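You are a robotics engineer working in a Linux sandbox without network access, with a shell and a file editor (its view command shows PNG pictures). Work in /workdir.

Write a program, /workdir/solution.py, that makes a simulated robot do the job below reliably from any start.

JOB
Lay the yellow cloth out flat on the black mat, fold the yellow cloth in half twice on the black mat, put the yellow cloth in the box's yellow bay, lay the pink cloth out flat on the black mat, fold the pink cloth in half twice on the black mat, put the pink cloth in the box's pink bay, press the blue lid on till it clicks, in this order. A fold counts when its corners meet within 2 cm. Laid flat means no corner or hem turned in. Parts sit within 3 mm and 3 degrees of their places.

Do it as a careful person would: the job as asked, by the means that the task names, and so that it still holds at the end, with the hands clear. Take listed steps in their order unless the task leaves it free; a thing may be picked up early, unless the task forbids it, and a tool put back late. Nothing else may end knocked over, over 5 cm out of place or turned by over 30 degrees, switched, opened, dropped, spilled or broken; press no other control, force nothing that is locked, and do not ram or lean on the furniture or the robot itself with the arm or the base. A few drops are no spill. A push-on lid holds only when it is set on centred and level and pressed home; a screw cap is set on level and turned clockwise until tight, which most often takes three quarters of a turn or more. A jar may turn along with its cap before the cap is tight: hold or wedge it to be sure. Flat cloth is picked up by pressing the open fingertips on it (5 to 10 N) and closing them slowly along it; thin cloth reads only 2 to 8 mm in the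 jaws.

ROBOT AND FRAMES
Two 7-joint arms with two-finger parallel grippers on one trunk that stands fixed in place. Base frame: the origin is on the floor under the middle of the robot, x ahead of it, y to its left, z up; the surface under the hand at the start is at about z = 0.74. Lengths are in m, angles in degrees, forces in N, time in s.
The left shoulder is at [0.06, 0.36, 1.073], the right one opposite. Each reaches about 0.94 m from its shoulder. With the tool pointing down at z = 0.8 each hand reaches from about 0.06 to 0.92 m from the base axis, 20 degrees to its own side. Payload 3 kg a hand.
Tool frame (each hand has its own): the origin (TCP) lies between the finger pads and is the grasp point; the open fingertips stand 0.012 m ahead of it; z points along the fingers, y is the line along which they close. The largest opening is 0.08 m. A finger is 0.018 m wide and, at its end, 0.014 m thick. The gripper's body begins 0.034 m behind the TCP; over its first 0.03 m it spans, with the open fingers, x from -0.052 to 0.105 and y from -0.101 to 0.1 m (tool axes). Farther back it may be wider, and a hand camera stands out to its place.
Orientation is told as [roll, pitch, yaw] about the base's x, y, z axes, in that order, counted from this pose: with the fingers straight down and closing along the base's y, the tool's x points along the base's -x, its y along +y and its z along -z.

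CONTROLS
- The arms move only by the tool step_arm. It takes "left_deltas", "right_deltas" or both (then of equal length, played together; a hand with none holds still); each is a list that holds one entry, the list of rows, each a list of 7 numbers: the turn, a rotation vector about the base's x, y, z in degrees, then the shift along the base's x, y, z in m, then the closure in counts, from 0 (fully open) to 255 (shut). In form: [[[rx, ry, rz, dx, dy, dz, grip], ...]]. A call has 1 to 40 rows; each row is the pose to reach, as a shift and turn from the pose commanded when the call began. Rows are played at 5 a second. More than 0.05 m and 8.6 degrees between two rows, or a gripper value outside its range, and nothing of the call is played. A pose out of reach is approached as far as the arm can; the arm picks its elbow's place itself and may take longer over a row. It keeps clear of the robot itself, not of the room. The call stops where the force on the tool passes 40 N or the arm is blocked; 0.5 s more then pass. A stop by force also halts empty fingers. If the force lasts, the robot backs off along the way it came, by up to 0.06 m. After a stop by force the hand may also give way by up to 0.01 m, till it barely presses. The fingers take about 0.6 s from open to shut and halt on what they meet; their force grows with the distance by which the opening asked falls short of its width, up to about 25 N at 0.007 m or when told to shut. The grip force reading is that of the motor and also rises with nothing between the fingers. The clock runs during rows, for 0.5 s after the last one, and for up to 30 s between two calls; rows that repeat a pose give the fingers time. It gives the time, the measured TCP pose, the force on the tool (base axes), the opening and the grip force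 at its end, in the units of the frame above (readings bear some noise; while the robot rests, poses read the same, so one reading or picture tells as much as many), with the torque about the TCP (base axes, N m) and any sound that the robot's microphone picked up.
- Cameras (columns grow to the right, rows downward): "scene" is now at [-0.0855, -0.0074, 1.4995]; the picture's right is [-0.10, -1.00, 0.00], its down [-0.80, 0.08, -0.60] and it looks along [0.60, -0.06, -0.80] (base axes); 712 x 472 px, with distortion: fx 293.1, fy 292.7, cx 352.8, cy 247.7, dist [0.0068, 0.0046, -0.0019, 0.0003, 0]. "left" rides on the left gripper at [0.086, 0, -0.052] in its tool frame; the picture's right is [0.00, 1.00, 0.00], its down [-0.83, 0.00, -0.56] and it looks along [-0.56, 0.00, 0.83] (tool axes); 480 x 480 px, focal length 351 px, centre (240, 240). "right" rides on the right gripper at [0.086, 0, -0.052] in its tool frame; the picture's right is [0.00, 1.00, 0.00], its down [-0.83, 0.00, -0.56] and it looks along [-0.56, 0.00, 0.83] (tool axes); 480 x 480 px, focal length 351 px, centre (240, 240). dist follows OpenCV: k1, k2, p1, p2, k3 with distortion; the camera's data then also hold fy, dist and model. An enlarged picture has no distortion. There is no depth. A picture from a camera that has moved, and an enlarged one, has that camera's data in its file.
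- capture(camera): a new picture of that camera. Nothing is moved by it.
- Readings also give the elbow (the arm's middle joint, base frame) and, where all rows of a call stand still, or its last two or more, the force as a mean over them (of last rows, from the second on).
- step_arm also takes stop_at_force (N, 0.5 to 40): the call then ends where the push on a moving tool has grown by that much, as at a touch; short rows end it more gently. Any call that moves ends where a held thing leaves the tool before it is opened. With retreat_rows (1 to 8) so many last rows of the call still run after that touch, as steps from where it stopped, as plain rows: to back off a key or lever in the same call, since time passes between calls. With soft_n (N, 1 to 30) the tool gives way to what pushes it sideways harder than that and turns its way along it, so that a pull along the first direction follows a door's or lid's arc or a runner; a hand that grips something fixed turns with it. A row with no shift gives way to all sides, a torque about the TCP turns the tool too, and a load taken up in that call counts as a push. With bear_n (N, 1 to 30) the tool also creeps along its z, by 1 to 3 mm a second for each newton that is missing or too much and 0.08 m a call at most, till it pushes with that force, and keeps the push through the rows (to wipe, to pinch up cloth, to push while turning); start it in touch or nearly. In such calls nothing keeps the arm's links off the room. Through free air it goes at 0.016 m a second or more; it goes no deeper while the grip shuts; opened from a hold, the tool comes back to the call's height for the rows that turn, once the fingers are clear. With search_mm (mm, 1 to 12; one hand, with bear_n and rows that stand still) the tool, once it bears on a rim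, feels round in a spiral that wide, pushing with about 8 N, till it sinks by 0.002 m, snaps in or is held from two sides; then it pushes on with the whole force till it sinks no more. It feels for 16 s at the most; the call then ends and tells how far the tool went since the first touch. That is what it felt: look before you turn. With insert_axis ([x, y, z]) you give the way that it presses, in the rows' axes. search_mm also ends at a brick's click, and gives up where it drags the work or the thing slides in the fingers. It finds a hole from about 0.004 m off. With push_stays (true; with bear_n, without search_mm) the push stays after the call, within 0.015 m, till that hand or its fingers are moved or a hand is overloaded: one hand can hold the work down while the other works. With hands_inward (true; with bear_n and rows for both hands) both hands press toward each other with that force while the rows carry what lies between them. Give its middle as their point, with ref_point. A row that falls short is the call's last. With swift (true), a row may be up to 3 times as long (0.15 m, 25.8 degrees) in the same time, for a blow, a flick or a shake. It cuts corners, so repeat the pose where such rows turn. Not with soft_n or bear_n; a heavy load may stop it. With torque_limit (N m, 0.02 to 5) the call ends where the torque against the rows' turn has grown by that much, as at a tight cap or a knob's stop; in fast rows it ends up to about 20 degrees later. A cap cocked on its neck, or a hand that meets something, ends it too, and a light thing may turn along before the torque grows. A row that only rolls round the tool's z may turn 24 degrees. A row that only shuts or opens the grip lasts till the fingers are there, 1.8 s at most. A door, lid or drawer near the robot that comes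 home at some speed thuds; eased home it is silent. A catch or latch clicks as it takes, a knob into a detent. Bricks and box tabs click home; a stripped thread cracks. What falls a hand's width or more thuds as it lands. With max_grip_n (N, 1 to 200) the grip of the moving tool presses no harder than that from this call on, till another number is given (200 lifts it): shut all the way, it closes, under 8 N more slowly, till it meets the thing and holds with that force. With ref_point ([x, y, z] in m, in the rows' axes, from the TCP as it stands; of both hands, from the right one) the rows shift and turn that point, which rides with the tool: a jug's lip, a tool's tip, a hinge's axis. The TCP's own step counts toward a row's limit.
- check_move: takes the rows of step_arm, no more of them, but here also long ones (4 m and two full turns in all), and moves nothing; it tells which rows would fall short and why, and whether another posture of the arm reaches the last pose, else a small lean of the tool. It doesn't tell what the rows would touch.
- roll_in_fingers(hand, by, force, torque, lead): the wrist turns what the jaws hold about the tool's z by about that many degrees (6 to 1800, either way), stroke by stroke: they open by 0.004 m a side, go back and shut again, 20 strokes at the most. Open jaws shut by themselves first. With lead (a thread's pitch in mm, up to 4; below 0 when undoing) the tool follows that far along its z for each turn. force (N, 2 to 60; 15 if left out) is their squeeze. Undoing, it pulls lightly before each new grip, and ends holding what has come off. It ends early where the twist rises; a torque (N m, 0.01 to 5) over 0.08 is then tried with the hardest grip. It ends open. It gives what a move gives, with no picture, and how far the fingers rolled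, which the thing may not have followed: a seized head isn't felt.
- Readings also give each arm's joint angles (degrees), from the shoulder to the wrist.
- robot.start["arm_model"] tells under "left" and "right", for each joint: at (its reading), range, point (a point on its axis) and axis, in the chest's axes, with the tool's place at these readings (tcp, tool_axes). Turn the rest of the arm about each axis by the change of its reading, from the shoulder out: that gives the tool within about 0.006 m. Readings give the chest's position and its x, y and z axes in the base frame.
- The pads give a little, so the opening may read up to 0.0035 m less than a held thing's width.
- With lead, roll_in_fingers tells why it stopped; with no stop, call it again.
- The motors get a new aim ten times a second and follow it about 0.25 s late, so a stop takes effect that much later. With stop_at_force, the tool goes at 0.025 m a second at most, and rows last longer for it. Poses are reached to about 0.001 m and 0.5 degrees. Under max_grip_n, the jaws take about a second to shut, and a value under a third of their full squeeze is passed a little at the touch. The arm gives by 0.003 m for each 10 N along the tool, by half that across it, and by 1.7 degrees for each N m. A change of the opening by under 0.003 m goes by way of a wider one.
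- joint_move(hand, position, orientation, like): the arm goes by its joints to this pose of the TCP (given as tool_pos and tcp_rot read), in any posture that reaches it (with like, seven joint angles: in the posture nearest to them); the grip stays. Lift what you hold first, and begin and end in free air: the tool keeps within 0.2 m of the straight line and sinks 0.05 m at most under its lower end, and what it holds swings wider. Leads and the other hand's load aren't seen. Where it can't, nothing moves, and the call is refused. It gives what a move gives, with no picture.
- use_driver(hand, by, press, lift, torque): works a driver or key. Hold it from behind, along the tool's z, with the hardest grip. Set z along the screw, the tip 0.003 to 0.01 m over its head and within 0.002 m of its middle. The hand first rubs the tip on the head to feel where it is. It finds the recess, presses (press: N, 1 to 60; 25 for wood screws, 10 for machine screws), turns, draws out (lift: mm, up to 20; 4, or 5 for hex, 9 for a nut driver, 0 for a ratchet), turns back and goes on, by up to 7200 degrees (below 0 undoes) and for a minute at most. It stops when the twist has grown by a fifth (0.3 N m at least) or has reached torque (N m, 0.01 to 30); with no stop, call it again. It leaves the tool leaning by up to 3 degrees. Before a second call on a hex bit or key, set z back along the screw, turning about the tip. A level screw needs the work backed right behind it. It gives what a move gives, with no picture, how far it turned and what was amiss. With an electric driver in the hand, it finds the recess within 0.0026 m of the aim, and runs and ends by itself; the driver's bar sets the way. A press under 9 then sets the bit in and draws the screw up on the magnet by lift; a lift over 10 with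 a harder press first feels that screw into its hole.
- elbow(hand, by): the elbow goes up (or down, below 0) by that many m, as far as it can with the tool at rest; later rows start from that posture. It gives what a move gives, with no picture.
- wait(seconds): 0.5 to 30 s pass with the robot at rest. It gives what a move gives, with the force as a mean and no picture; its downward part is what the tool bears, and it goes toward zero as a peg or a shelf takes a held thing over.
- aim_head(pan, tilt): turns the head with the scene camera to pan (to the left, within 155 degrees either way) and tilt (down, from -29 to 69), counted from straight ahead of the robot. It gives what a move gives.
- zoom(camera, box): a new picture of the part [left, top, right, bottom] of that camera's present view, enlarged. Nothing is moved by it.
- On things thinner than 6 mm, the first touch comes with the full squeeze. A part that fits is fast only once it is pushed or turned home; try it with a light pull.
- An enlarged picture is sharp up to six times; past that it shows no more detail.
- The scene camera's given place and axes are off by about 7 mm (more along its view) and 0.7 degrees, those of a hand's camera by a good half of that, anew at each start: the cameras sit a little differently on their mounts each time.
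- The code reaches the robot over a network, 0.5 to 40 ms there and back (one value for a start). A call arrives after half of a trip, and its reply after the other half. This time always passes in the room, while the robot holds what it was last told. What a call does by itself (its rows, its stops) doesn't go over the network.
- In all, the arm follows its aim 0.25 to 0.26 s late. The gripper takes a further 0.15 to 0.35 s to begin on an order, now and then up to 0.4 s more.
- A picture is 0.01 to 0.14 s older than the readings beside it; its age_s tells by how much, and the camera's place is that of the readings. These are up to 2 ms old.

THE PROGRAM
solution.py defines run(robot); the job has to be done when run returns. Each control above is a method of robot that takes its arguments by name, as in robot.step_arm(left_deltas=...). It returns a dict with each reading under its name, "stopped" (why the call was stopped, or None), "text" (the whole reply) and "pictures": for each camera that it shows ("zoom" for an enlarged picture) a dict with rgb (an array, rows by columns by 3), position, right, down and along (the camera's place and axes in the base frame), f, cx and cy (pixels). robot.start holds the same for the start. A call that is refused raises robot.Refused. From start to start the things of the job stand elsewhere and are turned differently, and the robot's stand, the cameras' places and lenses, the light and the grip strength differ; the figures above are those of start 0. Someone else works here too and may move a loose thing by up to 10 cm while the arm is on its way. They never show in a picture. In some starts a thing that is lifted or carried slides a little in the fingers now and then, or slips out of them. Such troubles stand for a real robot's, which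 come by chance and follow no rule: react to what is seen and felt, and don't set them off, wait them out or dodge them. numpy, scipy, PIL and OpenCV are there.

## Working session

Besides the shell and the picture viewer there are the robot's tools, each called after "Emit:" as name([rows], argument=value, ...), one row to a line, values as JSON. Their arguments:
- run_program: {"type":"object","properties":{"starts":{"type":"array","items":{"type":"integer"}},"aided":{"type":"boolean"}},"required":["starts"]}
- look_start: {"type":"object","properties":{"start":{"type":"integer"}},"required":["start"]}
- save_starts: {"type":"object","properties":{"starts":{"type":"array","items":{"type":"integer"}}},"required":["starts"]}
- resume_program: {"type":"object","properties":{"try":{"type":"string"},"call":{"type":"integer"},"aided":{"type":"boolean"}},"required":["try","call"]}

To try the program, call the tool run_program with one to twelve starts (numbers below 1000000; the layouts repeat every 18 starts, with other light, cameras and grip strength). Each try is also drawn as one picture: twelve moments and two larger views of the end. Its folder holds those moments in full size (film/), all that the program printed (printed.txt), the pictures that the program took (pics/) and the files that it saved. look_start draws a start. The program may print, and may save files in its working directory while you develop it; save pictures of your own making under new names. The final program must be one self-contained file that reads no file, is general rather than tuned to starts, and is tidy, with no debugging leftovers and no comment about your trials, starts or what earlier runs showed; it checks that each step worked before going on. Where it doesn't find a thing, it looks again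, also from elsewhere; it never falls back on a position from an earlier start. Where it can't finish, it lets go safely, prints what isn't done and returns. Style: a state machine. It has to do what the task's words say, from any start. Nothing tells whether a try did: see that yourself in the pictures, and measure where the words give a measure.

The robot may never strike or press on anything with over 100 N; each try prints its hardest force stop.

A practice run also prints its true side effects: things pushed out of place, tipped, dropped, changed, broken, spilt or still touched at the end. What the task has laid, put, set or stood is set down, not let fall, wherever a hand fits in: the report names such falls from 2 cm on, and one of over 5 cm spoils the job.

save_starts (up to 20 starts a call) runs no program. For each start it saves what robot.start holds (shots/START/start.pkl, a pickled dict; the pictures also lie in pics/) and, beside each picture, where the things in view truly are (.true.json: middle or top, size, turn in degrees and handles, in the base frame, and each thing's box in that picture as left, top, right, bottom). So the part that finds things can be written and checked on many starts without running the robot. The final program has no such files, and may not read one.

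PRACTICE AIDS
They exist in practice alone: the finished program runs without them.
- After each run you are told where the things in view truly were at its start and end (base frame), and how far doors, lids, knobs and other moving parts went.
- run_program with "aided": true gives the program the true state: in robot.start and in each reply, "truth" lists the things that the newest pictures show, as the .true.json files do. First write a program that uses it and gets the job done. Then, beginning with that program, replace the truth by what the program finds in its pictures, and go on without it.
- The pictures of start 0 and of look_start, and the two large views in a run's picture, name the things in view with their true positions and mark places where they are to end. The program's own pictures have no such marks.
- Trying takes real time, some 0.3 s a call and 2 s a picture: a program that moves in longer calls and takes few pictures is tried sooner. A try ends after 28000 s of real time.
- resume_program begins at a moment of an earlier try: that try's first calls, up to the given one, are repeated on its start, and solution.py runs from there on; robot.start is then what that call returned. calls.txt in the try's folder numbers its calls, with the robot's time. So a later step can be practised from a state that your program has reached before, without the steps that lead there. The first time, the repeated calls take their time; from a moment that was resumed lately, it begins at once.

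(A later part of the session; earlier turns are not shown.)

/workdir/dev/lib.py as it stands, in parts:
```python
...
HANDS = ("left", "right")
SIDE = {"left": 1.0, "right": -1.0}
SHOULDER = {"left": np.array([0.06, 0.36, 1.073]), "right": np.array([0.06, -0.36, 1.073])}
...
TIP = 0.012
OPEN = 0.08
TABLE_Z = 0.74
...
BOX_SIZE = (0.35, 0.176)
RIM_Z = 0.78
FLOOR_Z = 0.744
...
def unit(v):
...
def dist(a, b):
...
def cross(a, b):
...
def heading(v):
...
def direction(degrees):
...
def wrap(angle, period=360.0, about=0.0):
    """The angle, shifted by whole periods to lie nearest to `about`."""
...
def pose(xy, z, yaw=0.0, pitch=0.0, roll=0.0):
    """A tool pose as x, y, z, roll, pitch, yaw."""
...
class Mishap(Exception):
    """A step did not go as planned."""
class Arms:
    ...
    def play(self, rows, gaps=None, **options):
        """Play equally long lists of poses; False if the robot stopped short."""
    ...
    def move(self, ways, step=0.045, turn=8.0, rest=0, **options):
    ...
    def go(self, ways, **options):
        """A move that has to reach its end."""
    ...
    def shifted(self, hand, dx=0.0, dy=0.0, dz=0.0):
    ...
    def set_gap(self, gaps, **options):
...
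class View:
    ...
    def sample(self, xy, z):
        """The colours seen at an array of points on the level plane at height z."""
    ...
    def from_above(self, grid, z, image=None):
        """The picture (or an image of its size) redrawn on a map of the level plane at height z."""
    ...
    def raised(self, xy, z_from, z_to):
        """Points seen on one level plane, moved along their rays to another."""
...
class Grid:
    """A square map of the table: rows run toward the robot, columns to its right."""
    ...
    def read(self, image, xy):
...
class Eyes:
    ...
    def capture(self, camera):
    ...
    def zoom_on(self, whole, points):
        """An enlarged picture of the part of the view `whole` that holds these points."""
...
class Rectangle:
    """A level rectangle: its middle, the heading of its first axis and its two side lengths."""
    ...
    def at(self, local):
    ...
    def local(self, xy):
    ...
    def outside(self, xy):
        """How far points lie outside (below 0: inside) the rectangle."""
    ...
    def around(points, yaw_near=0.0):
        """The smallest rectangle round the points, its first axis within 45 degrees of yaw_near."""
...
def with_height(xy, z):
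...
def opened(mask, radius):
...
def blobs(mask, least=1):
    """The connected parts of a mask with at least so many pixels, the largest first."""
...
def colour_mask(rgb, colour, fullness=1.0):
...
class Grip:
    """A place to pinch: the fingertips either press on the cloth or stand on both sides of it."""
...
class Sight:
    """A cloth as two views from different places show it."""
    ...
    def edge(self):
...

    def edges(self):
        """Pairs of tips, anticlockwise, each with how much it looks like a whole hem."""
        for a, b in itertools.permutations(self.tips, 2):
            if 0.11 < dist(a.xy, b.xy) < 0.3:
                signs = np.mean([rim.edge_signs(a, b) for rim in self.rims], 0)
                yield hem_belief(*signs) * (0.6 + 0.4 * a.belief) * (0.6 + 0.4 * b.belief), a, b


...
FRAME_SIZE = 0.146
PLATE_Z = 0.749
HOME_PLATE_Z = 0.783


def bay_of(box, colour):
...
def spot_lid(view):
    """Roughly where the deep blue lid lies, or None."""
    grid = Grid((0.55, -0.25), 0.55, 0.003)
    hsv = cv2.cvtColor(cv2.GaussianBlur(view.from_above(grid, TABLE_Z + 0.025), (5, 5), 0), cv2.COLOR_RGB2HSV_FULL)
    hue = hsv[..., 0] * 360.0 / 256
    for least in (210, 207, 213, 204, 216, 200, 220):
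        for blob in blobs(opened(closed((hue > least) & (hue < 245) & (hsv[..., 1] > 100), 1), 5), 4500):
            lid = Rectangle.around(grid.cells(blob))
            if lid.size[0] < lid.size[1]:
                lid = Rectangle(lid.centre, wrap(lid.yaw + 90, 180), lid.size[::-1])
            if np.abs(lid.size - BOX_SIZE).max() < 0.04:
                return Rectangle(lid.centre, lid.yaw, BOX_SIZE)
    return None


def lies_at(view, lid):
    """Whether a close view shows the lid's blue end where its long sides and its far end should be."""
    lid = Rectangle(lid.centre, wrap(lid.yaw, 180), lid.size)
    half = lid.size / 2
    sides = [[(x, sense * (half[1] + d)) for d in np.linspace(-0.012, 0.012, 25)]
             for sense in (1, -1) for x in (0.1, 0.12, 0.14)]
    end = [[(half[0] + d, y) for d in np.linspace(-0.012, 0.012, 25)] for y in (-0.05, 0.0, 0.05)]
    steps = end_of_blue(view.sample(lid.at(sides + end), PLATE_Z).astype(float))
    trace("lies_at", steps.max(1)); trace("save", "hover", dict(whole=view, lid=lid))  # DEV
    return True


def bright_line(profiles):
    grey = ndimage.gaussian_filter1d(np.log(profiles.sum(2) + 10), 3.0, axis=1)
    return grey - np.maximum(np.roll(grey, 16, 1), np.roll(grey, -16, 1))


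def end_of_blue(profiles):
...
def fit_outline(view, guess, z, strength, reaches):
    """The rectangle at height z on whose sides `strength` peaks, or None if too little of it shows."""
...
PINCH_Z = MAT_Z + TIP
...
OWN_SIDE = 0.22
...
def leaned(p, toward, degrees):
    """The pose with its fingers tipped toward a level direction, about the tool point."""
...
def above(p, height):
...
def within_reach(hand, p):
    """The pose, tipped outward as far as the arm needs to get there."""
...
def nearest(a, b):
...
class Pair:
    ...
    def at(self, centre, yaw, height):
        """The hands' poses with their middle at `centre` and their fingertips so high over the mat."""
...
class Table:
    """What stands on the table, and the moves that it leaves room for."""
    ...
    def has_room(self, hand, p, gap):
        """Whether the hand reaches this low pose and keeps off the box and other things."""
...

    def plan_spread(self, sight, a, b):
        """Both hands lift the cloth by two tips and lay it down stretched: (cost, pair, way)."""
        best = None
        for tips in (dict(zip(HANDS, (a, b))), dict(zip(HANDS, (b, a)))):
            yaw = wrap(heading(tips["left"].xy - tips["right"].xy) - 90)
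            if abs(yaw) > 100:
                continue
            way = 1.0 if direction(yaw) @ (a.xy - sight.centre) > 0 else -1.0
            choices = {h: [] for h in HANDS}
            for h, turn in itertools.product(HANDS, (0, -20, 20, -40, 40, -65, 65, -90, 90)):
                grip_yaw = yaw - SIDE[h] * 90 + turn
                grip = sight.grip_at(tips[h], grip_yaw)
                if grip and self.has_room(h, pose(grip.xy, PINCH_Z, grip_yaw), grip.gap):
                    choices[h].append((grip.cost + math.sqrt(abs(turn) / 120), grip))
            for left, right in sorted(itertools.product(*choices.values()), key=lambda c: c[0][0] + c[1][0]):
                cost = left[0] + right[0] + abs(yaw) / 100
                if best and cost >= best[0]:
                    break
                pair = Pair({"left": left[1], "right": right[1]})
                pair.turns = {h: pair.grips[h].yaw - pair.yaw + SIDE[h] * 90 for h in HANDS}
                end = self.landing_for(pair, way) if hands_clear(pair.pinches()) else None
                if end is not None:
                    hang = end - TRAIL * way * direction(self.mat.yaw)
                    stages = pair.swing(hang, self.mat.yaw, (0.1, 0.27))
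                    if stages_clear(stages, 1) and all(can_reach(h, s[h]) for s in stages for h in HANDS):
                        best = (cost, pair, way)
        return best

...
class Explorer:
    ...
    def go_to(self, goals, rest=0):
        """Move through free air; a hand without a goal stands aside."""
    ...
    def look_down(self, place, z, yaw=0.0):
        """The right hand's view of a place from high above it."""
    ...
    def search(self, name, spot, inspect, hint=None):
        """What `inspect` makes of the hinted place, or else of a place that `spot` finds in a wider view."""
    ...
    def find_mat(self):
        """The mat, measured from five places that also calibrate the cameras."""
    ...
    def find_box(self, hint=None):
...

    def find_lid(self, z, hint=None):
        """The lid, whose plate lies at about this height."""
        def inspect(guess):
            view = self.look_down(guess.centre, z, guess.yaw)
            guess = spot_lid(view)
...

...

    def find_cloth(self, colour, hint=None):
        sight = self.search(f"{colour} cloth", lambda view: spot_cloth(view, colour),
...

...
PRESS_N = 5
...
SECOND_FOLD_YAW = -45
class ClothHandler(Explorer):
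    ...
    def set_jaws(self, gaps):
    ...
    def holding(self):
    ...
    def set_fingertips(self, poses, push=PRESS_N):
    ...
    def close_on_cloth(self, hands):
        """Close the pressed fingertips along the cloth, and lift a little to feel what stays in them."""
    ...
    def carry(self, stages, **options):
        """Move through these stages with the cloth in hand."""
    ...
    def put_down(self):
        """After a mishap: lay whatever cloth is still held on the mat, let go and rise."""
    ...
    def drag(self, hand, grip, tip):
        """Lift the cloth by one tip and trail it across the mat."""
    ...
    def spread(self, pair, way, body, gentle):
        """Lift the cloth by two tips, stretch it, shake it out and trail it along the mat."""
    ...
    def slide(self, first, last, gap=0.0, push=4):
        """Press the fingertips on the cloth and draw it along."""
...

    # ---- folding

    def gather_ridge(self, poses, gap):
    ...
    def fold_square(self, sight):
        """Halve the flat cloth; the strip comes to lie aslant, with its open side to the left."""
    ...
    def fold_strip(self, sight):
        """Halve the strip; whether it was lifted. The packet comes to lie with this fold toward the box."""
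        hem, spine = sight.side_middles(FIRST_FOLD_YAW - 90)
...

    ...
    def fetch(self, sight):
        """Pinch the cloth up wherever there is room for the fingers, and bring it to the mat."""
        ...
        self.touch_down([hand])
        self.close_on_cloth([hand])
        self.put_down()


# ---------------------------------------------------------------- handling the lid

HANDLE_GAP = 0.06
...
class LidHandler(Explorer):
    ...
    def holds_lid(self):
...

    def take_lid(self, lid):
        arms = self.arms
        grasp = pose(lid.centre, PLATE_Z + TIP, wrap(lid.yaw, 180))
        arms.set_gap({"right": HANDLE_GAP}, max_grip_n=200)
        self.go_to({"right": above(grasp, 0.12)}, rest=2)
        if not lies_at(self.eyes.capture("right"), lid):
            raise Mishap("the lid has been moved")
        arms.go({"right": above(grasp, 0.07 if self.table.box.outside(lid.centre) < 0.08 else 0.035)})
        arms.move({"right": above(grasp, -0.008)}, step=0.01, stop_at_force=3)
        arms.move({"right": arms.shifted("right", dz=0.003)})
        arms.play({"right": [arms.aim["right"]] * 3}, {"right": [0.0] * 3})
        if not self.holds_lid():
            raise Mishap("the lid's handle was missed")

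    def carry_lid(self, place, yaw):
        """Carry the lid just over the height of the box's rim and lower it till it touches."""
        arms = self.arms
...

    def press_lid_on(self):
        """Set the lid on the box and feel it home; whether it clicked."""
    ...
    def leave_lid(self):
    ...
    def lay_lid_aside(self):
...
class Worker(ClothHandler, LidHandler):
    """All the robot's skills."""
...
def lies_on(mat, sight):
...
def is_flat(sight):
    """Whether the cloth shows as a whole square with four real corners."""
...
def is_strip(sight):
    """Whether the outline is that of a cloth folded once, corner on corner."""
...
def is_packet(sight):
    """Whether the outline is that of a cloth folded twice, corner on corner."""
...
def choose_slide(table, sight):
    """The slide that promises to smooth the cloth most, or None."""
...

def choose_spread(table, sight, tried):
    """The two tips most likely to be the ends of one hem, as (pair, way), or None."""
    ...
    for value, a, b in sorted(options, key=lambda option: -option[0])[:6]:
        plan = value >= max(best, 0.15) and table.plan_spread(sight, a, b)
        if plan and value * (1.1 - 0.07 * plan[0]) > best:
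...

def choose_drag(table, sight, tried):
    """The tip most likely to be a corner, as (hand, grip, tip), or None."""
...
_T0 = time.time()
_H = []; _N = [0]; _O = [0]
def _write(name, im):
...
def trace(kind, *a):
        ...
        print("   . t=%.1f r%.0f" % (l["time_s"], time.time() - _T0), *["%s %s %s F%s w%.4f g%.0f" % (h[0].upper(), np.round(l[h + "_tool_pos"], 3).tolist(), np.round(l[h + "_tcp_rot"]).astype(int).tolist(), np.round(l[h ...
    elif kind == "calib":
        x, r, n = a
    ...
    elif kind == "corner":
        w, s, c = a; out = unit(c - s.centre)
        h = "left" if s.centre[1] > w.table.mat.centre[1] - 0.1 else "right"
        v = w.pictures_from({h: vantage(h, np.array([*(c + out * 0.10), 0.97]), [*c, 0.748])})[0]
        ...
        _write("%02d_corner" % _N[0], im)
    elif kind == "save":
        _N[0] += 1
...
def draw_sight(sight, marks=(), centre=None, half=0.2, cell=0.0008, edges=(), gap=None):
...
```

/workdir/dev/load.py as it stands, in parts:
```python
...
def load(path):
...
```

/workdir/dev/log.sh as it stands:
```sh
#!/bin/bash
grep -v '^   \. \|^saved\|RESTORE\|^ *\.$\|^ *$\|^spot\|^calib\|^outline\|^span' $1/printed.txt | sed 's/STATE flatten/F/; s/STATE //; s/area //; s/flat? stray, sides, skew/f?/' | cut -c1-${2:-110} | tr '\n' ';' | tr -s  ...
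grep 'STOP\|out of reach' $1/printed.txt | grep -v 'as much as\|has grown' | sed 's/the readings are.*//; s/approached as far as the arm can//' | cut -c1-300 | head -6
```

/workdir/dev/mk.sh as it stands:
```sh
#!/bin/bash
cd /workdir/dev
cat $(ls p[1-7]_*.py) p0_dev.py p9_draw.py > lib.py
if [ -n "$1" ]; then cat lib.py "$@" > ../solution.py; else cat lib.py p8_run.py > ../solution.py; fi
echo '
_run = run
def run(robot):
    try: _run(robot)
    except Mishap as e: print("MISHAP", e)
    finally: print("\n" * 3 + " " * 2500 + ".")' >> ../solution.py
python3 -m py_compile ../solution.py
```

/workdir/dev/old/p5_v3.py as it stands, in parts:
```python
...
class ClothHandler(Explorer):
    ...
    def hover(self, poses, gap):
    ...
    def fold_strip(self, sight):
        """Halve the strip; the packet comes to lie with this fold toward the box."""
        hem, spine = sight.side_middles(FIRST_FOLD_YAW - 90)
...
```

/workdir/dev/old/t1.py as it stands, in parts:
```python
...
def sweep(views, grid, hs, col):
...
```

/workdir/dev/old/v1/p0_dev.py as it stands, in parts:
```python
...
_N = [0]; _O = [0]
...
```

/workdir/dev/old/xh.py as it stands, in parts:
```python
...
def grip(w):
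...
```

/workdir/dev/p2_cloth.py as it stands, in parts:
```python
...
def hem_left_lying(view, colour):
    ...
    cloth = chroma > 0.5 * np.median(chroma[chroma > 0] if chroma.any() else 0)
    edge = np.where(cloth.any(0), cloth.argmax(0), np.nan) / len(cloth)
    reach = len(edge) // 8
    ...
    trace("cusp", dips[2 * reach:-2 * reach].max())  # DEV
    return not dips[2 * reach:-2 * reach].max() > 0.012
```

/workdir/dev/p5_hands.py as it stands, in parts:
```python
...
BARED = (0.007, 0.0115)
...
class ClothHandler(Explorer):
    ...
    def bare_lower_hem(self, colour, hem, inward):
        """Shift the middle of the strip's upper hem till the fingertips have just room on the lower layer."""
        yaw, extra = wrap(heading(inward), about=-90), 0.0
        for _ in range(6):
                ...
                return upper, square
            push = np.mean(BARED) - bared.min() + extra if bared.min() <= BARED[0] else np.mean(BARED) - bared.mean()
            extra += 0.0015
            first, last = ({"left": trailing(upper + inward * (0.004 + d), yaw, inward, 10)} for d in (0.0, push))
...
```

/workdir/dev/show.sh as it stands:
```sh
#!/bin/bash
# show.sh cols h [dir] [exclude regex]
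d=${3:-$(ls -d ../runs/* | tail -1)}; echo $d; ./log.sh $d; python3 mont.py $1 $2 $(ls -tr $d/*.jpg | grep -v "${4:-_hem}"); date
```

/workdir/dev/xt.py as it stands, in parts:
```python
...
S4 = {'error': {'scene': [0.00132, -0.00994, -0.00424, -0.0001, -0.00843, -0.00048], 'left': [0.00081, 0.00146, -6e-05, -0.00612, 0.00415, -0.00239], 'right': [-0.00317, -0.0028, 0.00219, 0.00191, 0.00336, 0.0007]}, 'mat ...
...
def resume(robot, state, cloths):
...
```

View /workdir/dev/m.png

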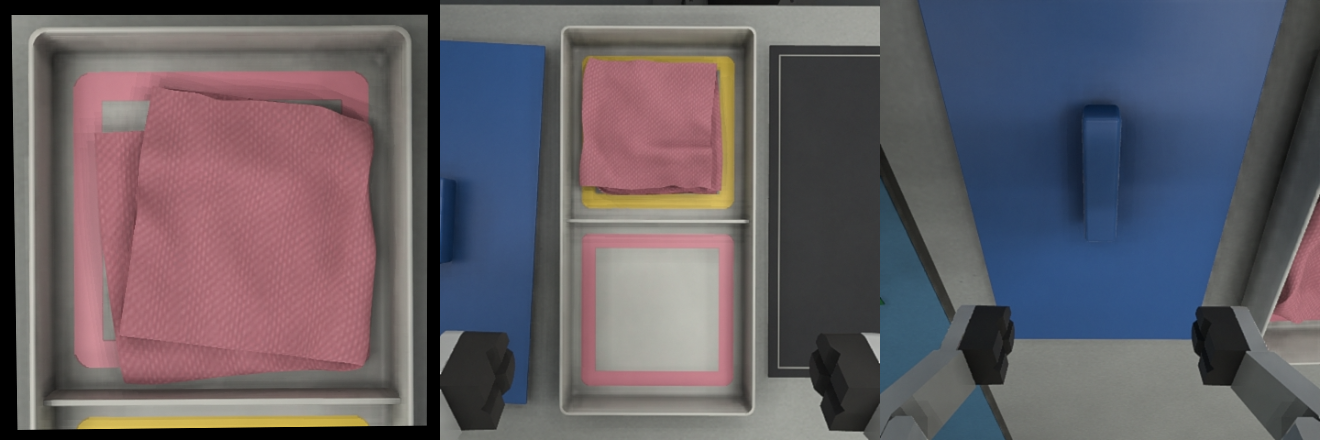

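```bash
cd /workdir/dev; cp p8_run.py old/p8_v1.py; python3 - <<'EOF'
def sub(f, old, new):
    s = open(f).read(); assert old in s, (f, old[:60]); open(f, "w").write(s.replace(old, new))
def between(f, a, b, new):
    s = open(f).read(); i = s.index(a); j = s.index(b, i) if b else len(s); open(f, "w").write(s[:i] + new + s[j:])

# ---- perception
sub("p2_cloth.py", "    def edges(self):", '''    def missing_corner(self):
        """Where two hems of a nearly square outline would meet, and how far short of that the cloth ends."""
        frame, corners = self.rectangle, []
        for signs in itertools.product((1, -1), (1, -1)):
            inset = frame.size / 2 - frame.local(self.edge) * signs
            hems = [self.edge[(inset[:, k] < 0.035) & (np.abs(inset[:, 1 - k] - 0.11) < 0.05)] for k in range(2)]
            if min(map(len, hems)) > 50:
                (first, u, _), (second, v, _) = map(fit_line, hems)
                corners.append(first + u * cross(second - first, v) / cross(u, v))
        return max(((c, nearest(c[None], self.edge)) for c in corners), key=lambda c: c[1], default=(None, 0.0))

    def edges(self):''')
sub("p3_box.py", "PLATE_Z = 0.749\nHOME_PLATE_Z = 0.783\n", "PLATE_Z = 0.749\nHOME_PLATE_Z = 0.783\nLID_SIGHT_Z = 0.765\n")
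between("p3_box.py", "def lies_at", "def bright_line", '''class Lid(Rectangle):
    """The lid's outline, at the height where it has its true size."""

    SKIRT = 0.003

    def __init__(self, view, seen):
        self.edge_z = view.eye[2] - (view.eye[2] - LID_SIGHT_Z) * sum(BOX_SIZE) / seen.size.sum()
        self.plate_z = self.edge_z + self.SKIRT
        super().__init__(view.raised(seen.centre, LID_SIGHT_Z, self.edge_z), wrap(seen.yaw, 180), BOX_SIZE)

    def still_there(self, view):
        """Whether a close view shows its long sides and its far end where they were."""
        half, offsets = self.size / 2, np.linspace(-0.012, 0.012, 49)
        sides = [[(x, sense * (half[1] + d)) for d in offsets] for sense in (1, -1) for x in (0.1, 0.12, 0.14)]
        end = [[(half[0] + d, y) for d in offsets] for y in (-0.04, 0.0, 0.04)]
        steps = end_of_blue(view.sample(self.at(sides + end), self.plate_z).astype(float))
        errors = np.where(steps.max(1) > 0.08, np.abs(offsets[steps.argmax(1)]), 1.0)
        trace("lies_at", steps.max(1), offsets[steps.argmax(1)]); trace("save", "hover", dict(whole=view))  # DEV
        return np.median(errors.reshape(3, 3), axis=1).max() < 0.006


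def lies_in_bay(view, bay, colour):
    """Whether a view from above shows a cloth that fills its bay's frame and keeps within the bay's walls."""
    grid = Grid(bay.centre, 0.16, 0.001)
    beyond = bay.outside(grid.points)
    low, high = (colour_mask(view.from_above(grid, z), colour) for z in (FLOOR_Z + 0.006, RIM_Z))
    cloth = [blob for blob in blobs(opened(high, 2), 400) if (blob & (beyond < 0)).any()]
    trace("bay", low[beyond < -0.028].mean(), [beyond[blob].max() for blob in cloth])  # DEV
    return low[beyond < -0.028].mean() > 0.8 and all(beyond[blob].max() < 0.0 for blob in cloth)


''')
sub("p3_box.py", "view.from_above(grid, TABLE_Z + 0.025)", "view.from_above(grid, LID_SIGHT_Z)")

# ---- planning
sub("p4_plan.py", "    def plan_spread(self, sight, a, b):\n        \"\"\"Both hands lift the cloth by two tips and lay it down stretched: (cost, pair, way).\"\"\"",
 '''    def plan_sweep(self, corner, out, depth):
        """The hand and pose with which one finger holds the cloth while the other turns a corner out."""
        options = []
        for hand, flip in itertools.product(HANDS, (90, -90)):
            yaw = wrap(heading(out) + flip, about=-SIDE[hand] * 45)
            p = pose(corner - out * (2 * depth + 0.022), PINCH_Z + 0.002, yaw)
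            if SIDE[hand] * corner[1] > -OWN_SIDE and self.has_room(hand, p + [*(out * OPEN / 2), 0, 0, 0, 0], OPEN):
                options.append((dist(corner, SHOULDER[hand][:2]) + abs(yaw) / 300, hand, p))
        return min(options, key=lambda option: option[0])[1:] if options else None

    def plan_spread(self, sight, a, b, turn_over):
        """Both hands lift the cloth by two tips and lay it down stretched: (cost, pair, way)."""''')
sub("p4_plan.py", "way = 1.0 if direction(yaw) @ (a.xy - sight.centre) > 0 else -1.0", "way = 1.0 if (direction(yaw) @ (a.xy - sight.centre) > 0) != turn_over else -1.0")
sub("p6_judge.py", "def choose_spread(table, sight, tried):", '''def choose_sweep(table, sight):
    """For a cloth that is flat but for one turned corner: (hand, pose, way out), or None."""
    corner, depth = sight.missing_corner() if sight.area > 0.061 else (None, 0.0)
    if not 0.006 < depth < 0.032:
        return None
    trace("ear", corner, depth)  # DEV
    out = unit(corner - sight.centre)
    plan = table.plan_sweep(corner, out, depth)
    return plan and (*plan, out)


def choose_spread(table, sight, tried, turn_over):''')
sub("p6_judge.py", "table.plan_spread(sight, a, b)", "table.plan_spread(sight, a, b, turn_over)")

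# ---- hands
between("p5_hands.py", "    def find_lid(self", "    def find_cloth", '''    def find_lid(self, hint=None):
        def inspect(guess):
            view = self.look_down(guess.centre, LID_SIGHT_Z, guess.yaw)
            guess = spot_lid(view)
            trace("save", "lid", dict(whole=view))  # DEV
            seen = guess and fit_outline(view, guess, LID_SIGHT_Z, end_of_blue, (0.03, 0.004))
            return seen and Lid(view, seen)

        return self.search("lid", spot_lid, inspect, hint)

''')
sub("p5_hands.py", "    # ---- folding\n", '''    def sweep(self, hand, p, out):
        """Hold the cloth down with one finger while the other opens along it and turns a folded corner out."""
        arms = self.arms
        self.set_jaws({hand: 0.0})
        self.go_to({hand: above(p, 0.06)})
        self.set_fingertips({hand: leaned(p, out, 1.5)})
        gaps = list(np.linspace(0, OPEN, 11)[1:])
        arms.play({hand: [arms.shifted(hand, *(out * gap / 2)) for gap in gaps]}, {hand: gaps}, bear_n=PRESS_N)
        arms.move({hand: [arms.shifted(hand, dz=0.015), arms.shifted(hand, dz=0.07)]})

    # ---- folding
''')
sub("p5_hands.py", '''        self.close_on_cloth([hand])
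        self.put_down()''', '''        self.close_on_cloth([hand])
        if hand not in self.holding():
            raise Mishap("a pinch came up empty")
        self.carry([{hand: within_reach(hand, pose(place, 1.09, p[5]))}])
        self.put_down()''')
between("p5_hands.py", "    def take_lid(self", "    def carry_lid", '''    def take_lid(self, lid):
        arms = self.arms
        grasp = pose(lid.centre, lid.plate_z + TIP, lid.yaw)
        arms.set_gap({"right": HANDLE_GAP}, max_grip_n=200)
        self.go_to({"right": above(grasp, 0.12)}, rest=2)
        if not lid.still_there(self.eyes.capture("right")):
            raise Mishap("the lid has been moved")
        arms.go({"right": above(grasp, 0.04)})
        arms.move({"right": above(grasp, 0.008)}, step=0.01, stop_at_force=3)
        arms.move({"right": arms.shifted("right", dz=-0.016)}, step=0.002, stop_at_force=3)
        arms.move({"right": arms.shifted("right", dz=0.003)})
        arms.play({"right": [arms.aim["right"]] * 3}, {"right": [0.0] * 3})
        if not self.holds_lid():
            raise Mishap("the lid's handle was missed")

''')
sub("p5_hands.py", '"""Halve the strip; whether it was lifted. The packet comes to lie with this fold toward the box."""', '"""Halve the strip; the packet comes to lie with this fold toward the box."""')
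sub("p0_dev.py", '    elif kind == "calib":', '''    elif kind == "STATE":
        print(kind, *a, flush=True)
        if a[-1] > CAP[0]: raise SystemExit("sim time cap")
    elif kind == "calib":''')
sub("p0_dev.py", "_H = [];", "CAP = [1300]; _H = [];")
EOF
cat > p8_run.py <<'EOF'


# ---------------------------------------------------------------- the job

class Job:
    """The state machine: each state does or checks one step and names the next state."""

    MOST_PASSES = {"survey": 3, "begin_cloth": 3, "flatten": 70, "fold_once": 10, "check_strip": 20, "fold_again": 12,
                   "check_packet": 20, "stow": 8, "check_bay": 10, "close_box": 8, "check_lid": 4}
    AFTER_MISHAP = {"fold_once": "flatten", "fold_again": "check_strip", "stow": "check_packet"}

    def __init__(self, robot):
        self.robot = robot
        self.worker = Worker(robot)
        self.cloths = ["yellow", "pink"]
        self.closed = False
        self.passes = collections.Counter()
        self.sight = None
        self.place = None
        self.lid = None
        self.record = Record()

    def run(self, state="survey"):
        while state:
            self.passes[state] += 1
            if self.passes[state] > self.MOST_PASSES[state]:
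                break
            try:
                trace("STATE", state, self.passes[state], "t", round(self.worker.arms.reply["time_s"]))  # DEV
                state = getattr(self, state)()
            except (Mishap, self.robot.Refused) as trouble:
                print(f"{state}: {trouble}")
                self.let_go()
                state = self.AFTER_MISHAP.get(state, state)
        self.report()

    def let_go(self):
        """Set down whatever is held and raise the hands."""
        worker, self.sight = self.worker, None
        self.record.mishaps += 1
        try:
            if not self.cloths and worker.holds_lid():
                worker.lay_lid_aside()
            worker.put_down()
        except (Mishap, self.robot.Refused) as trouble:
            print(f"letting go: {trouble}")

    def report(self):
        undone = [f"folding the {colour} cloth and putting it in its bay" for colour in self.cloths]
        undone += [] if self.closed else ["pressing the lid on"]
        print("Not done: " + "; ".join(undone) if undone else "Done: both cloths are folded and boxed, the lid is on.")

    def look(self):
        """Look at the cloth in work, first where it is expected."""
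        place, self.place = self.worker.table.mat.centre if self.place is None else self.place, None
        self.sight = self.worker.find_cloth(self.cloths[0], place)
        trace("look", self.sight)  # DEV
        return self.sight

    # ---- the states

    def survey(self):
        worker = self.worker
        worker.table = Table(worker.find_mat(), None)
        worker.table.box = worker.find_box()
        trace("state", worker)  # DEV
        return "begin_cloth"

    def begin_cloth(self):
        self.record = Record()
        self.sight = self.worker.find_cloth(self.cloths[0])
        return "flatten"

    def flatten(self):
        """One move toward a flat cloth on the mat."""
        worker, table, record = self.worker, self.worker.table, self.record
        sight, self.sight = self.sight or self.look(), None
        if is_flat(sight) and lies_on(table.mat, sight):
            self.sight, self.record = sight, Record()
            trace("img", "flat", draw_sight(sight))  # DEV
            return "fold_once"
        self.place = sight.centre
        if sweep := record.sweeps < 2 and choose_sweep(table, sight):
            trace("img", "sweep", draw_sight(sight, [Grip(sweep[1][:2], sweep[1][5])], gap=0.0))  # DEV
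            record.sweeps += 1
            worker.sweep(*sweep)
        elif slide := record.worth_sliding(sight.area) and choose_slide(table, sight):
            trace("img", "slide", draw_sight(sight, [Grip(p[:2], p[5]) for poses in slide for p in poses.values()], gap=0.0))  # DEV
            record.slides.append(sight.area)
            worker.slide(*slide)
        else:
            self.lay_anew(sight)
        self.place = None
        return "flatten"

    def lay_anew(self, sight):
        """Lift the cloth by the best hold that it offers, and lay it on the mat."""
        worker, table, record = self.worker, self.worker.table, self.record
        turn_over, tried = record.sweeps > 0, [] if record.slides else record.tried
        record.slides, record.sweeps = [], 0
        in_box = table.box.outside(sight.cells).min() < -0.01
        if spread := not in_box and choose_spread(table, sight, tried, turn_over):
            trace("img", "spread", draw_sight(sight, list(spread[0].grips.values()), edges=list(sight.edges())))  # DEV
            record.tried = [grip.xy for grip in spread[0].grips.values()]
            worker.spread(*spread, sight.centre, gentle=sight.area > 0.048 and not turn_over)
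            record.tried = [worker.arms.aim[h][:2] for h in HANDS]
        elif drag := not in_box and choose_drag(table, sight, tried):
            trace("img", "drag", draw_sight(sight, [drag[1]], edges=list(sight.edges())))  # DEV
            record.tried = [drag[1].xy]
            worker.drag(*drag)
            record.tried = [worker.arms.aim[drag[0]][:2]]
        else:
            trace("img", "fetch", draw_sight(sight))  # DEV
            worker.fetch(sight)

    def fold_once(self):
        self.worker.fold_square(self.sight)
        return "check_strip"

    def check_strip(self):
        sight = self.look()
        trace("shape", "strip", sight)  # DEV
        good = is_strip(sight) and lies_on(self.worker.table.mat, sight)
        return "fold_again" if good and self.record.mishaps < 3 else "flatten"

    def fold_again(self):
        self.worker.fold_strip(self.sight)
        self.record = Record()
        return "check_packet"

    def check_packet(self):
        sight = self.look()
        trace("shape", "packet", sight)  # DEV
        good = is_packet(sight) and lies_on(self.worker.table.mat, sight)
        return "stow" if good and self.record.mishaps < 4 else "flatten"

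    def stow(self):
        worker = self.worker
        trace("corner", worker, self.sight.centre, Rectangle.around(self.sight.edge, SECOND_FOLD_YAW).corners()[1])  # DEV
        worker.table.box = worker.find_box(worker.table.box)
        worker.stow(self.sight, self.cloths[0])
        self.sight = None
        return "check_bay"

    def check_bay(self):
        worker, colour = self.worker, self.cloths[0]
        worker.table.box = worker.find_box(worker.table.box)
        bay = bay_of(worker.table.box, colour)
        view = worker.look_down(bay.centre, FLOOR_Z, bay.yaw)
        trace("inbay", worker, view, bay)  # DEV
        if not lies_in_bay(view, bay, colour):
            self.place = bay.centre
            return "flatten"
        self.cloths.pop(0)
        self.passes.clear()
        return "begin_cloth" if self.cloths else "close_box"

    def close_box(self):
        worker = self.worker
        self.lid = worker.find_lid(self.lid)
        trace("lid", self.lid.centre, self.lid.yaw, self.lid.plate_z)  # DEV
        if self.lid.plate_z > PLATE_Z + 0.012:
            worker.take_lid(self.lid)
            raise Mishap("the lid lies askew on something")
        worker.table.box = worker.find_box(worker.table.box)
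        worker.take_lid(self.lid)
        if not worker.press_lid_on():
            raise Mishap("the lid did not click")
        worker.leave_lid()
        return "check_lid"

    def check_lid(self):
        worker = self.worker
        self.lid = worker.find_lid(worker.table.box)
        trace("lid off", self.lid.centre - worker.table.box.centre, wrap(self.lid.yaw - worker.table.box.yaw, 180), self.lid.plate_z)  # DEV
        if abs(self.lid.plate_z - HOME_PLATE_Z) > 0.008:
            return "close_box"
        self.closed = True
        worker.go_to({})
        return None


class Record:
    """What has been tried on the cloth since its last step forward."""

    def __init__(self):
        self.tried = []
        self.slides = []
        self.sweeps = 0
        self.mishaps = 0

    def worth_sliding(self, area):
        """Whether the cloth is open enough for a slide, and the slides so far have helped."""
        gaining = not self.slides or (len(self.slides) < 3 and area > min(self.slides[-1] + 0.001, 0.061))
        return area > 0.047 and gaining and self.sweeps < 2


def run(robot):
    Job(robot).run()
EOF
python3 - <<'EOF'
s = open("/workdir/dev/p0_dev.py").read()
s = s.replace('w, s, c = a; out = unit(c - s.centre)\n        h = "left" if s.centre[1] > w.table.mat.centre[1] - 0.1 else "right"', 'w, mid, c = a; out = unit(c - mid)\n        h = "left" if mid[1] > w.table.mat.centre[1] - 0.1 else "right"')
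s = s.replace('    elif kind == "save":', '''    elif kind == "inbay":
        w, v, bay = a; z = w.eyes.zoom_on(v, with_height(bay.corners(0.012), FLOOR_Z)); trace("save", "inbay", dict(whole=v, fine=z, bay=bay))
        im = z.from_above(Grid(bay.centre, 0.1, 0.0003), FLOOR_Z + 0.006).copy(); cv2.line(im, (10, 650), (77, 650), (0, 255, 0), 3); _write("%02d_bay" % _N[0], im)
    elif kind == "save":''')
open("/workdir/dev/p0_dev.py", "w").write(s)
EOF
cat > e42.py <<'EOF'
def run(robot):
    job, w = resume(robot, S4, ["yellow"]); CAP[0] = 400
    job.run("flatten")
EOF
sed -i 's/    except Mishap as e/    except (Mishap, SystemExit) as e/' mk.sh; ./mk.sh p8_run.py xt.py e42.py; cat > t6.py <<'EOF'
from load import *
from lib import *
import glob
for n in ("06", "07", "09", "12"):
    d = load(f"../runs/042_start4/{n}_sight.pkl"); s = Sight(d["views"], d["colour"]); print(s.area, s.missing_corner(), choose_sweep(Table(d["mat"], d["box"]), s))
for f in sorted(glob.glob("../runs/05[56]_start1/*_lid.pkl")):
    v = load(f)["whole"]; g = spot_lid(v); l = Lid(v, fit_outline(v, g, LID_SIGHT_Z, end_of_blue, (0.03, 0.004))); print(f, l.centre, l.yaw, l.plate_z)
    if "07_lid" in f: import lib; lib.trace = lambda *a: print(*a) if a[0] != "save" else None; print(l.still_there(load(glob.glob("../runs/056_start1/*hover.pkl")[0])["whole"]))
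d = load(glob.glob("../runs/056_start1/*inbay.pkl")[0]); print(lies_in_bay(d["whole"], bay_of(d["box"], "pink"), "pink"), lies_in_bay(d["whole"], bay_of(d["box"], "yellow"), "yellow"))
EOF
python3 t6.py
```

```text
ear [0.4891, 0.1947] 0.0176
0.0636355 (array([0.48913207, 0.19468299]), 0.017634041293300082) ('left', array([ 0.53228313,  0.15703171,  0.756     ,  0.        ,  0.        ,
       48.89380305]), array([-0.75349229,  0.65745675]))
ear [0.5213, 0.1936] 0.0186
0.0637345 (array([0.52134561, 0.19360202]), 0.01861239547672207) ('left', array([ 0.56506606,  0.15365083,  0.756     ,  0.        ,  0.        ,
       47.57933501]), array([-0.73821209,  0.67456868]))
0.055398249999999996 (array([0.57405243, 0.19806313]), 0.01880785136634887) None
ear [0.4888, 0.1948] 0.0182
0.06465575 (array([0.48881521, 0.1948093 ]), 0.018185013324724383) ('left', array([ 0.53296966,  0.15663281,  0.756     ,  0.        ,  0.        ,
       49.15289807]), array([-0.75645763,  0.6540427 ]))
outline [0.5533, -0.4101] -2.6728 [0.3318, 0.1673] [24, 24, 24, 24]
../runs/056_start1/07_lid.pkl [ 0.55374301 -0.41072951] -2.6727867969669745 0.7496975276803352
lies_at [0.57993707 0.57982809 0.39089274 0.59129745 0.58709418 0.43391883
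 0.48856552 0.4928149  0.4892608 ] [-0.002  -0.002  -0.0035 -0.001  -0.001  -0.01   -0.002  -0.002  -0.002 ]
True
outline [ 0.55281333 -0.20537665] 0.28873404440064016 [0.36386199 0.18321984] [24 24 24 24]
../runs/056_start1/09_lid.pkl [ 0.55302847 -0.2053568 ] 0.2887340444006412 0.7825556699025557
bay 0.9788961038961039 [np.float64(-0.008148858949167323)]
bay 0.0 [np.float64(0.0007607777909963698)]
True False
```

```bash
cd /workdir/dev; sed -i 's/all(beyond\[blob\].max() < 0.0 for/all(beyond[blob].max() < 0.003 for/' p3_box.py; ./mk.sh p8_run.py xt.py e42.py
```

```text
(no output)
```

Emit:
resume_program(try="042_start4", call=132)

```text
start 4: the program ran to its end; ended at 421 s after 230 calls; force stops 3, the hardest at 40 N; side effects: none; picture: runs/074_start4/film.png
truly, at the start (base frame, m): yellow cloth middle [0.571, 0.36, 0.76]; black mat top [0.645, 0.07, 0.742], turned -90.0 degrees; box's yellow bay top [0.567, -0.205, 0.744], turned -90.0 degrees; pink cloth middle [0.795, 0.372, 0.757]; box's pink bay top [0.742, -0.205, 0.744], turned -90.0 degrees; blue lid middle [0.743, -0.412, 0.757], turned -85.0 degrees; grey wipe box middle [0.655, -0.205, 0.76], turned -90.0 degrees
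truly, at the end (base frame, m): yellow cloth middle [0.642, 0.076, 0.745]; black mat top [0.645, 0.07, 0.742], turned -90.0 degrees; box's yellow bay top [0.567, -0.205, 0.744], turned -90.0 degrees; pink cloth middle [0.795, 0.372, 0.757]; box's pink bay top [0.742, -0.205, 0.744], turned -90.0 degrees; blue lid middle [0.743, -0.412, 0.757], turned -85.0 degrees; grey wipe box middle [0.655, -0.205, 0.76], turned -90.0 degrees
                                                                                                                                                                                                                                                                                                                                                                                                                                                                                                                                                                                                                                                                                                                                                                                                                                                                                                                                                                                                                                                                                                                                                                                                                                                                                                                                                                                                                                                                                                                                                                                                                                                                                                                                                                                                                                                                                                                                                                                                                                            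                                                                                                                                                                                                                                                                                                                                                                                                                                                                                                                                                      .
```

```bash
cd /workdir/dev; rm -f m.png; ./show.sh 7 280
```

```text
../runs/074_start4
F 1 t 160; 0.0244 [0.1455 0.2849] yaw 32 fill 0.588 at [0.567 0.114]; spread 1;widths [0.0028, 0.0025];lifted [0.0027, 0.0025];F 2 t 190; 0.0456 [0.217 0.2534] yaw -6 fill 0.830 at [0.701 0.082]; spread 2;widths [0.0026, 0.0026];lifted [0.0026, 0.0025];F 3 t 221; 0.0548 [0.22 0.2553] yaw -4 fill 0.976 at [0.613 0.068]; slide 3;F 4 t 236; 0.0649 [0.2556 0.2572] yaw -1 fill 0.988 at [0.641 0.07 ]; f? 0.0023 [0.2561, 0.2532, 0.2539, 0.2539] 0.0049 [0.89, 0.97, 0.97, 0.97]; flat 4;fold_once 1 t 238;widths [0.0026, 0.003];lifted [0.0026, 0.003];check_strip 1 t 263; 0.0319 [0.2597 0.1272] yaw -40 fill 0.967 at [0.642 0.074];fold_again 1 t 266;bared [0.0003, 0.0002] -0.0;bared [0.0068, 0.0062] 0.3;bared [0.006, 0.0055] 0.3;bared [0.0075, 0.007] 0.2;widths [0.0047, 0.0098];widths+ [0.0047, 0.0032];lifted [0.0047, 0.0032];cusp nan;fold_again: the strip's lower layer was not pinched up;check_strip 2 t 318; 0.0277 [0.234 0.1311] yaw -43 fill 0.904 at [0.64 0.07];F 5 t 321; spread 6;widths [0.0026, 0.0021];lifted [0.0026, 0.0027];F 6 t 350; 0.0366 [0.1464 0.2557] yaw 0 fill 0.979 at [0.578 0.07 ]; spread 7;widths [0.0023, 0.0024];lifted [0.0023, 0.0024];F 7 t 378; 0.0594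 [0.2372 0.2573] yaw 0 fill 0.973 at [0.68 0.07]; f? 0.0152 [0.2552, 0.2142, 0.2568, 0.2198] 0.004 [0.3, 0.58, 0.98, 0.7]; slide 8;F 8 t 394; 0.0644 [0.2557 0.2592] yaw 1 fill 0.972 at [0.635 0.072]; f? 0.0045 [0.2515, 0.2482, 0.2574, 0.2479] 0.0078 [0.95, 0.53, 0.95, 0.88]; flat 9;fold_once 2 t 396;widths [0.0027, 0.0029];lifted [0.0027, 0.0029];check_strip 3 t 421;MISHAP sim time cap;

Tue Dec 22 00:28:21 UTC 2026
```

View /workdir/dev/m.png

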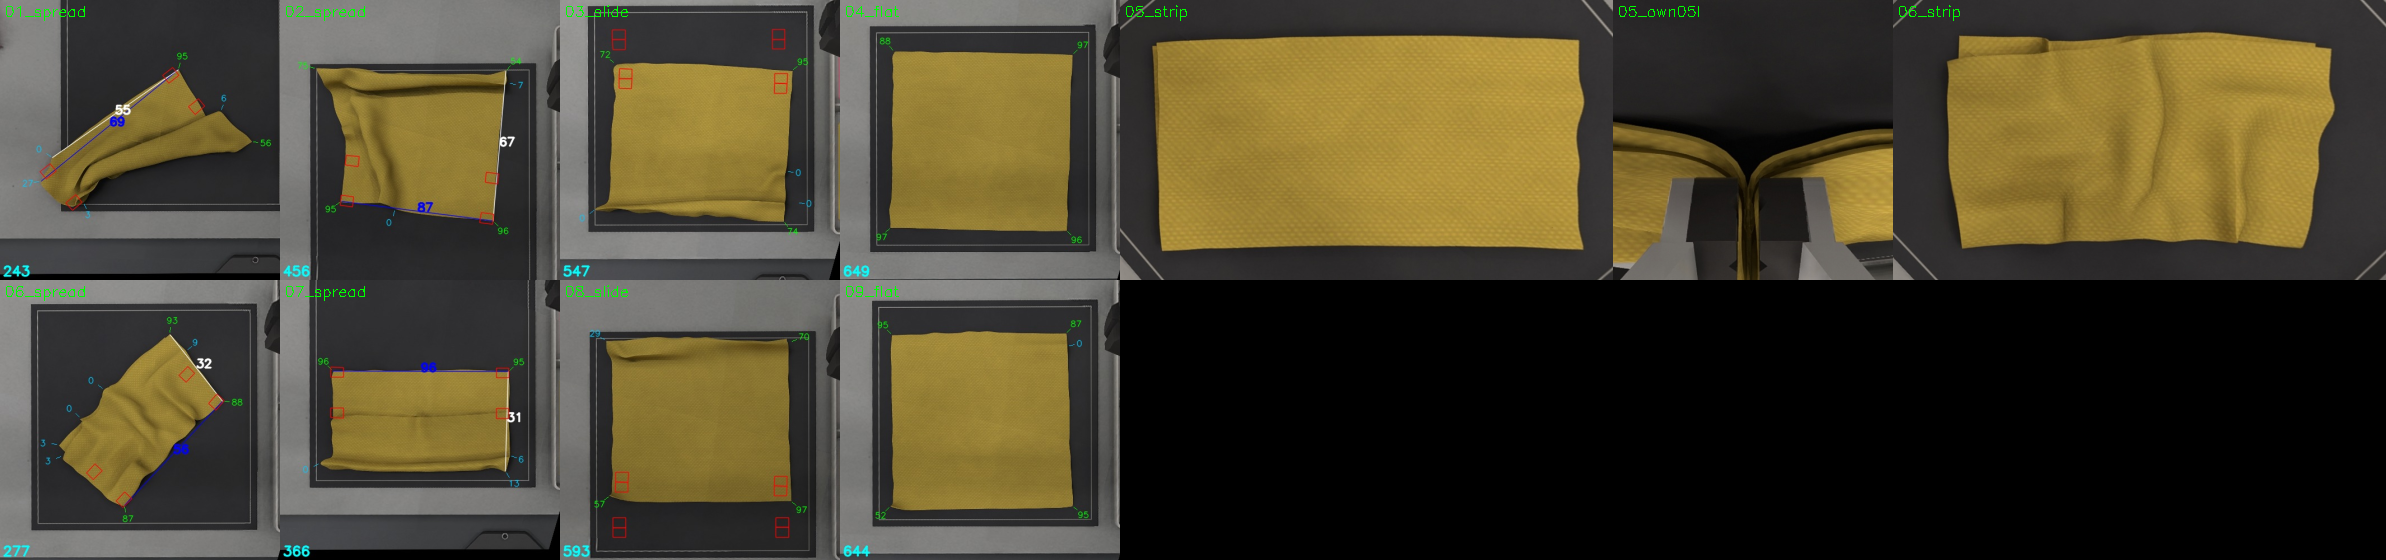

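```bash
cd /workdir/dev; grep -B1 'STOP' ../runs/074_start4/printed.txt | grep -v 'has grown' | cut -c1-260 | grep -B1 'passed its' ; python3 - <<'EOF'
def sub(f, old, new):
    s = open(f).read(); assert old in s, (f, old[:60]); open(f, "w").write(s.replace(old, new))
sub("p2_cloth.py", "cloth.argmax(0), np.nan) / len(cloth)", "cloth.argmax(0) / len(cloth), 1.0)")
sub("p2_cloth.py", "return not dips[2 * reach:-2 * reach].max() > 0.012", "return dips[2 * reach:-2 * reach].max() < 0.025")
sub("p5_hands.py", "yaw, extra = wrap(heading(inward), about=-90), 0.0", "yaw, extra = wrap(heading(inward), about=-90), 0.003")
sub("p5_hands.py", "            push = np.mean(BARED) - bared.min() + extra if bared.min() <= BARED[0] else np.mean(BARED) - bared.mean()\n            extra += 0.0015",
 "            push = np.mean(BARED) - bared.min() + extra if bared.min() <= BARED[0] else BARED[0] - bared.mean()\n            extra += 0.001")
EOF
./mk.sh
```

```text
(no output)
```

Emit:
run_program(starts=[18,22])

```text
start 18: the program ran to its end; ended at 1330 s after 1098 calls; force stops 4, the hardest at 41 N; side effects: none; picture: runs/075_start18/film.png
truly, at the start (base frame, m): yellow cloth middle [0.38, 0.386, 0.761]; black mat top [0.445, 0.02, 0.742], turned -90.0 degrees; box's yellow bay top [0.367, -0.255, 0.744], turned -90.0 degrees; pink cloth middle [0.594, 0.35, 0.757]; box's pink bay top [0.542, -0.255, 0.744], turned -90.0 degrees; blue lid middle [0.491, -0.479, 0.757], turned -87.0 degrees; grey wipe box middle [0.455, -0.255, 0.76], turned -90.0 degrees; folded work t-shirt middle [0.475, 0.678, 0.769], turned -89.0 degrees; folded work t-shirt middle [0.471, 0.668, 0.749], turned -91.0 degrees
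truly, at the end (base frame, m): yellow cloth middle [0.394, 0.03, 0.747]; black mat top [0.445, 0.02, 0.742], turned -90.0 degrees; box's yellow bay top [0.367, -0.255, 0.744], turned -90.0 degrees; box's pink bay top [0.542, -0.255, 0.744], turned -90.0 degrees; blue lid middle [0.491, -0.479, 0.757], turned -87.0 degrees; grey wipe box middle [0.455, -0.255, 0.76], turned -90.0 degrees
                                                                                                                                                                                                                                                                                                                                                                                                                                                                                                                                                                                                                                                                                                                                                                                                                                                                                                                                                                                                                                                                                                                                                                                                                                                                                                                                                                                                                                                                                                                                                                                                                                                                                                                                                                                                                                                                                                                                                                                                                                                                                      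                                                                                                                                                                                                                                                                                                                                                                                                                                                                                                            .

start 22: the program ran to its end; ended at 1320 s after 1100 calls; force stops 2, the hardest at 40 N; side effects: none; picture: runs/075_start22/film.png
truly, at the start (base frame, m): yellow cloth middle [0.571, 0.36, 0.76]; black mat top [0.645, 0.07, 0.742], turned -90.0 degrees; box's yellow bay top [0.567, -0.205, 0.744], turned -90.0 degrees; pink cloth middle [0.795, 0.372, 0.757]; box's pink bay top [0.742, -0.205, 0.744], turned -90.0 degrees; blue lid middle [0.743, -0.412, 0.757], turned -85.0 degrees; grey wipe box middle [0.655, -0.205, 0.76], turned -90.0 degrees
truly, at the end (base frame, m): yellow cloth middle [0.562, -0.209, 0.751]; black mat top [0.645, 0.07, 0.742], turned -90.0 degrees; box's yellow bay top [0.567, -0.205, 0.744], turned -90.0 degrees; pink cloth middle [0.55, 0.05, 0.749]; box's pink bay top [0.742, -0.205, 0.744], turned -90.0 degrees; blue lid middle [0.743, -0.412, 0.757], turned -85.0 degrees; grey wipe box middle [0.655, -0.205, 0.76], turned -90.0 degrees
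                                                                                                                                                                                                                                                                                                                                                                                                                                                                                                                                                                                                                                                                                                                                                                                                                                                                                                                                                                                                                                                                                                                                                                                                                                                                                                                                                                                                                                                                                                                                                                                                                                                                                                                                                                                                                                                                                                                                                                                                                                                                                                                                                                                                                                                                                                                                                                                                                                                                                                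                                                                                                  .
```

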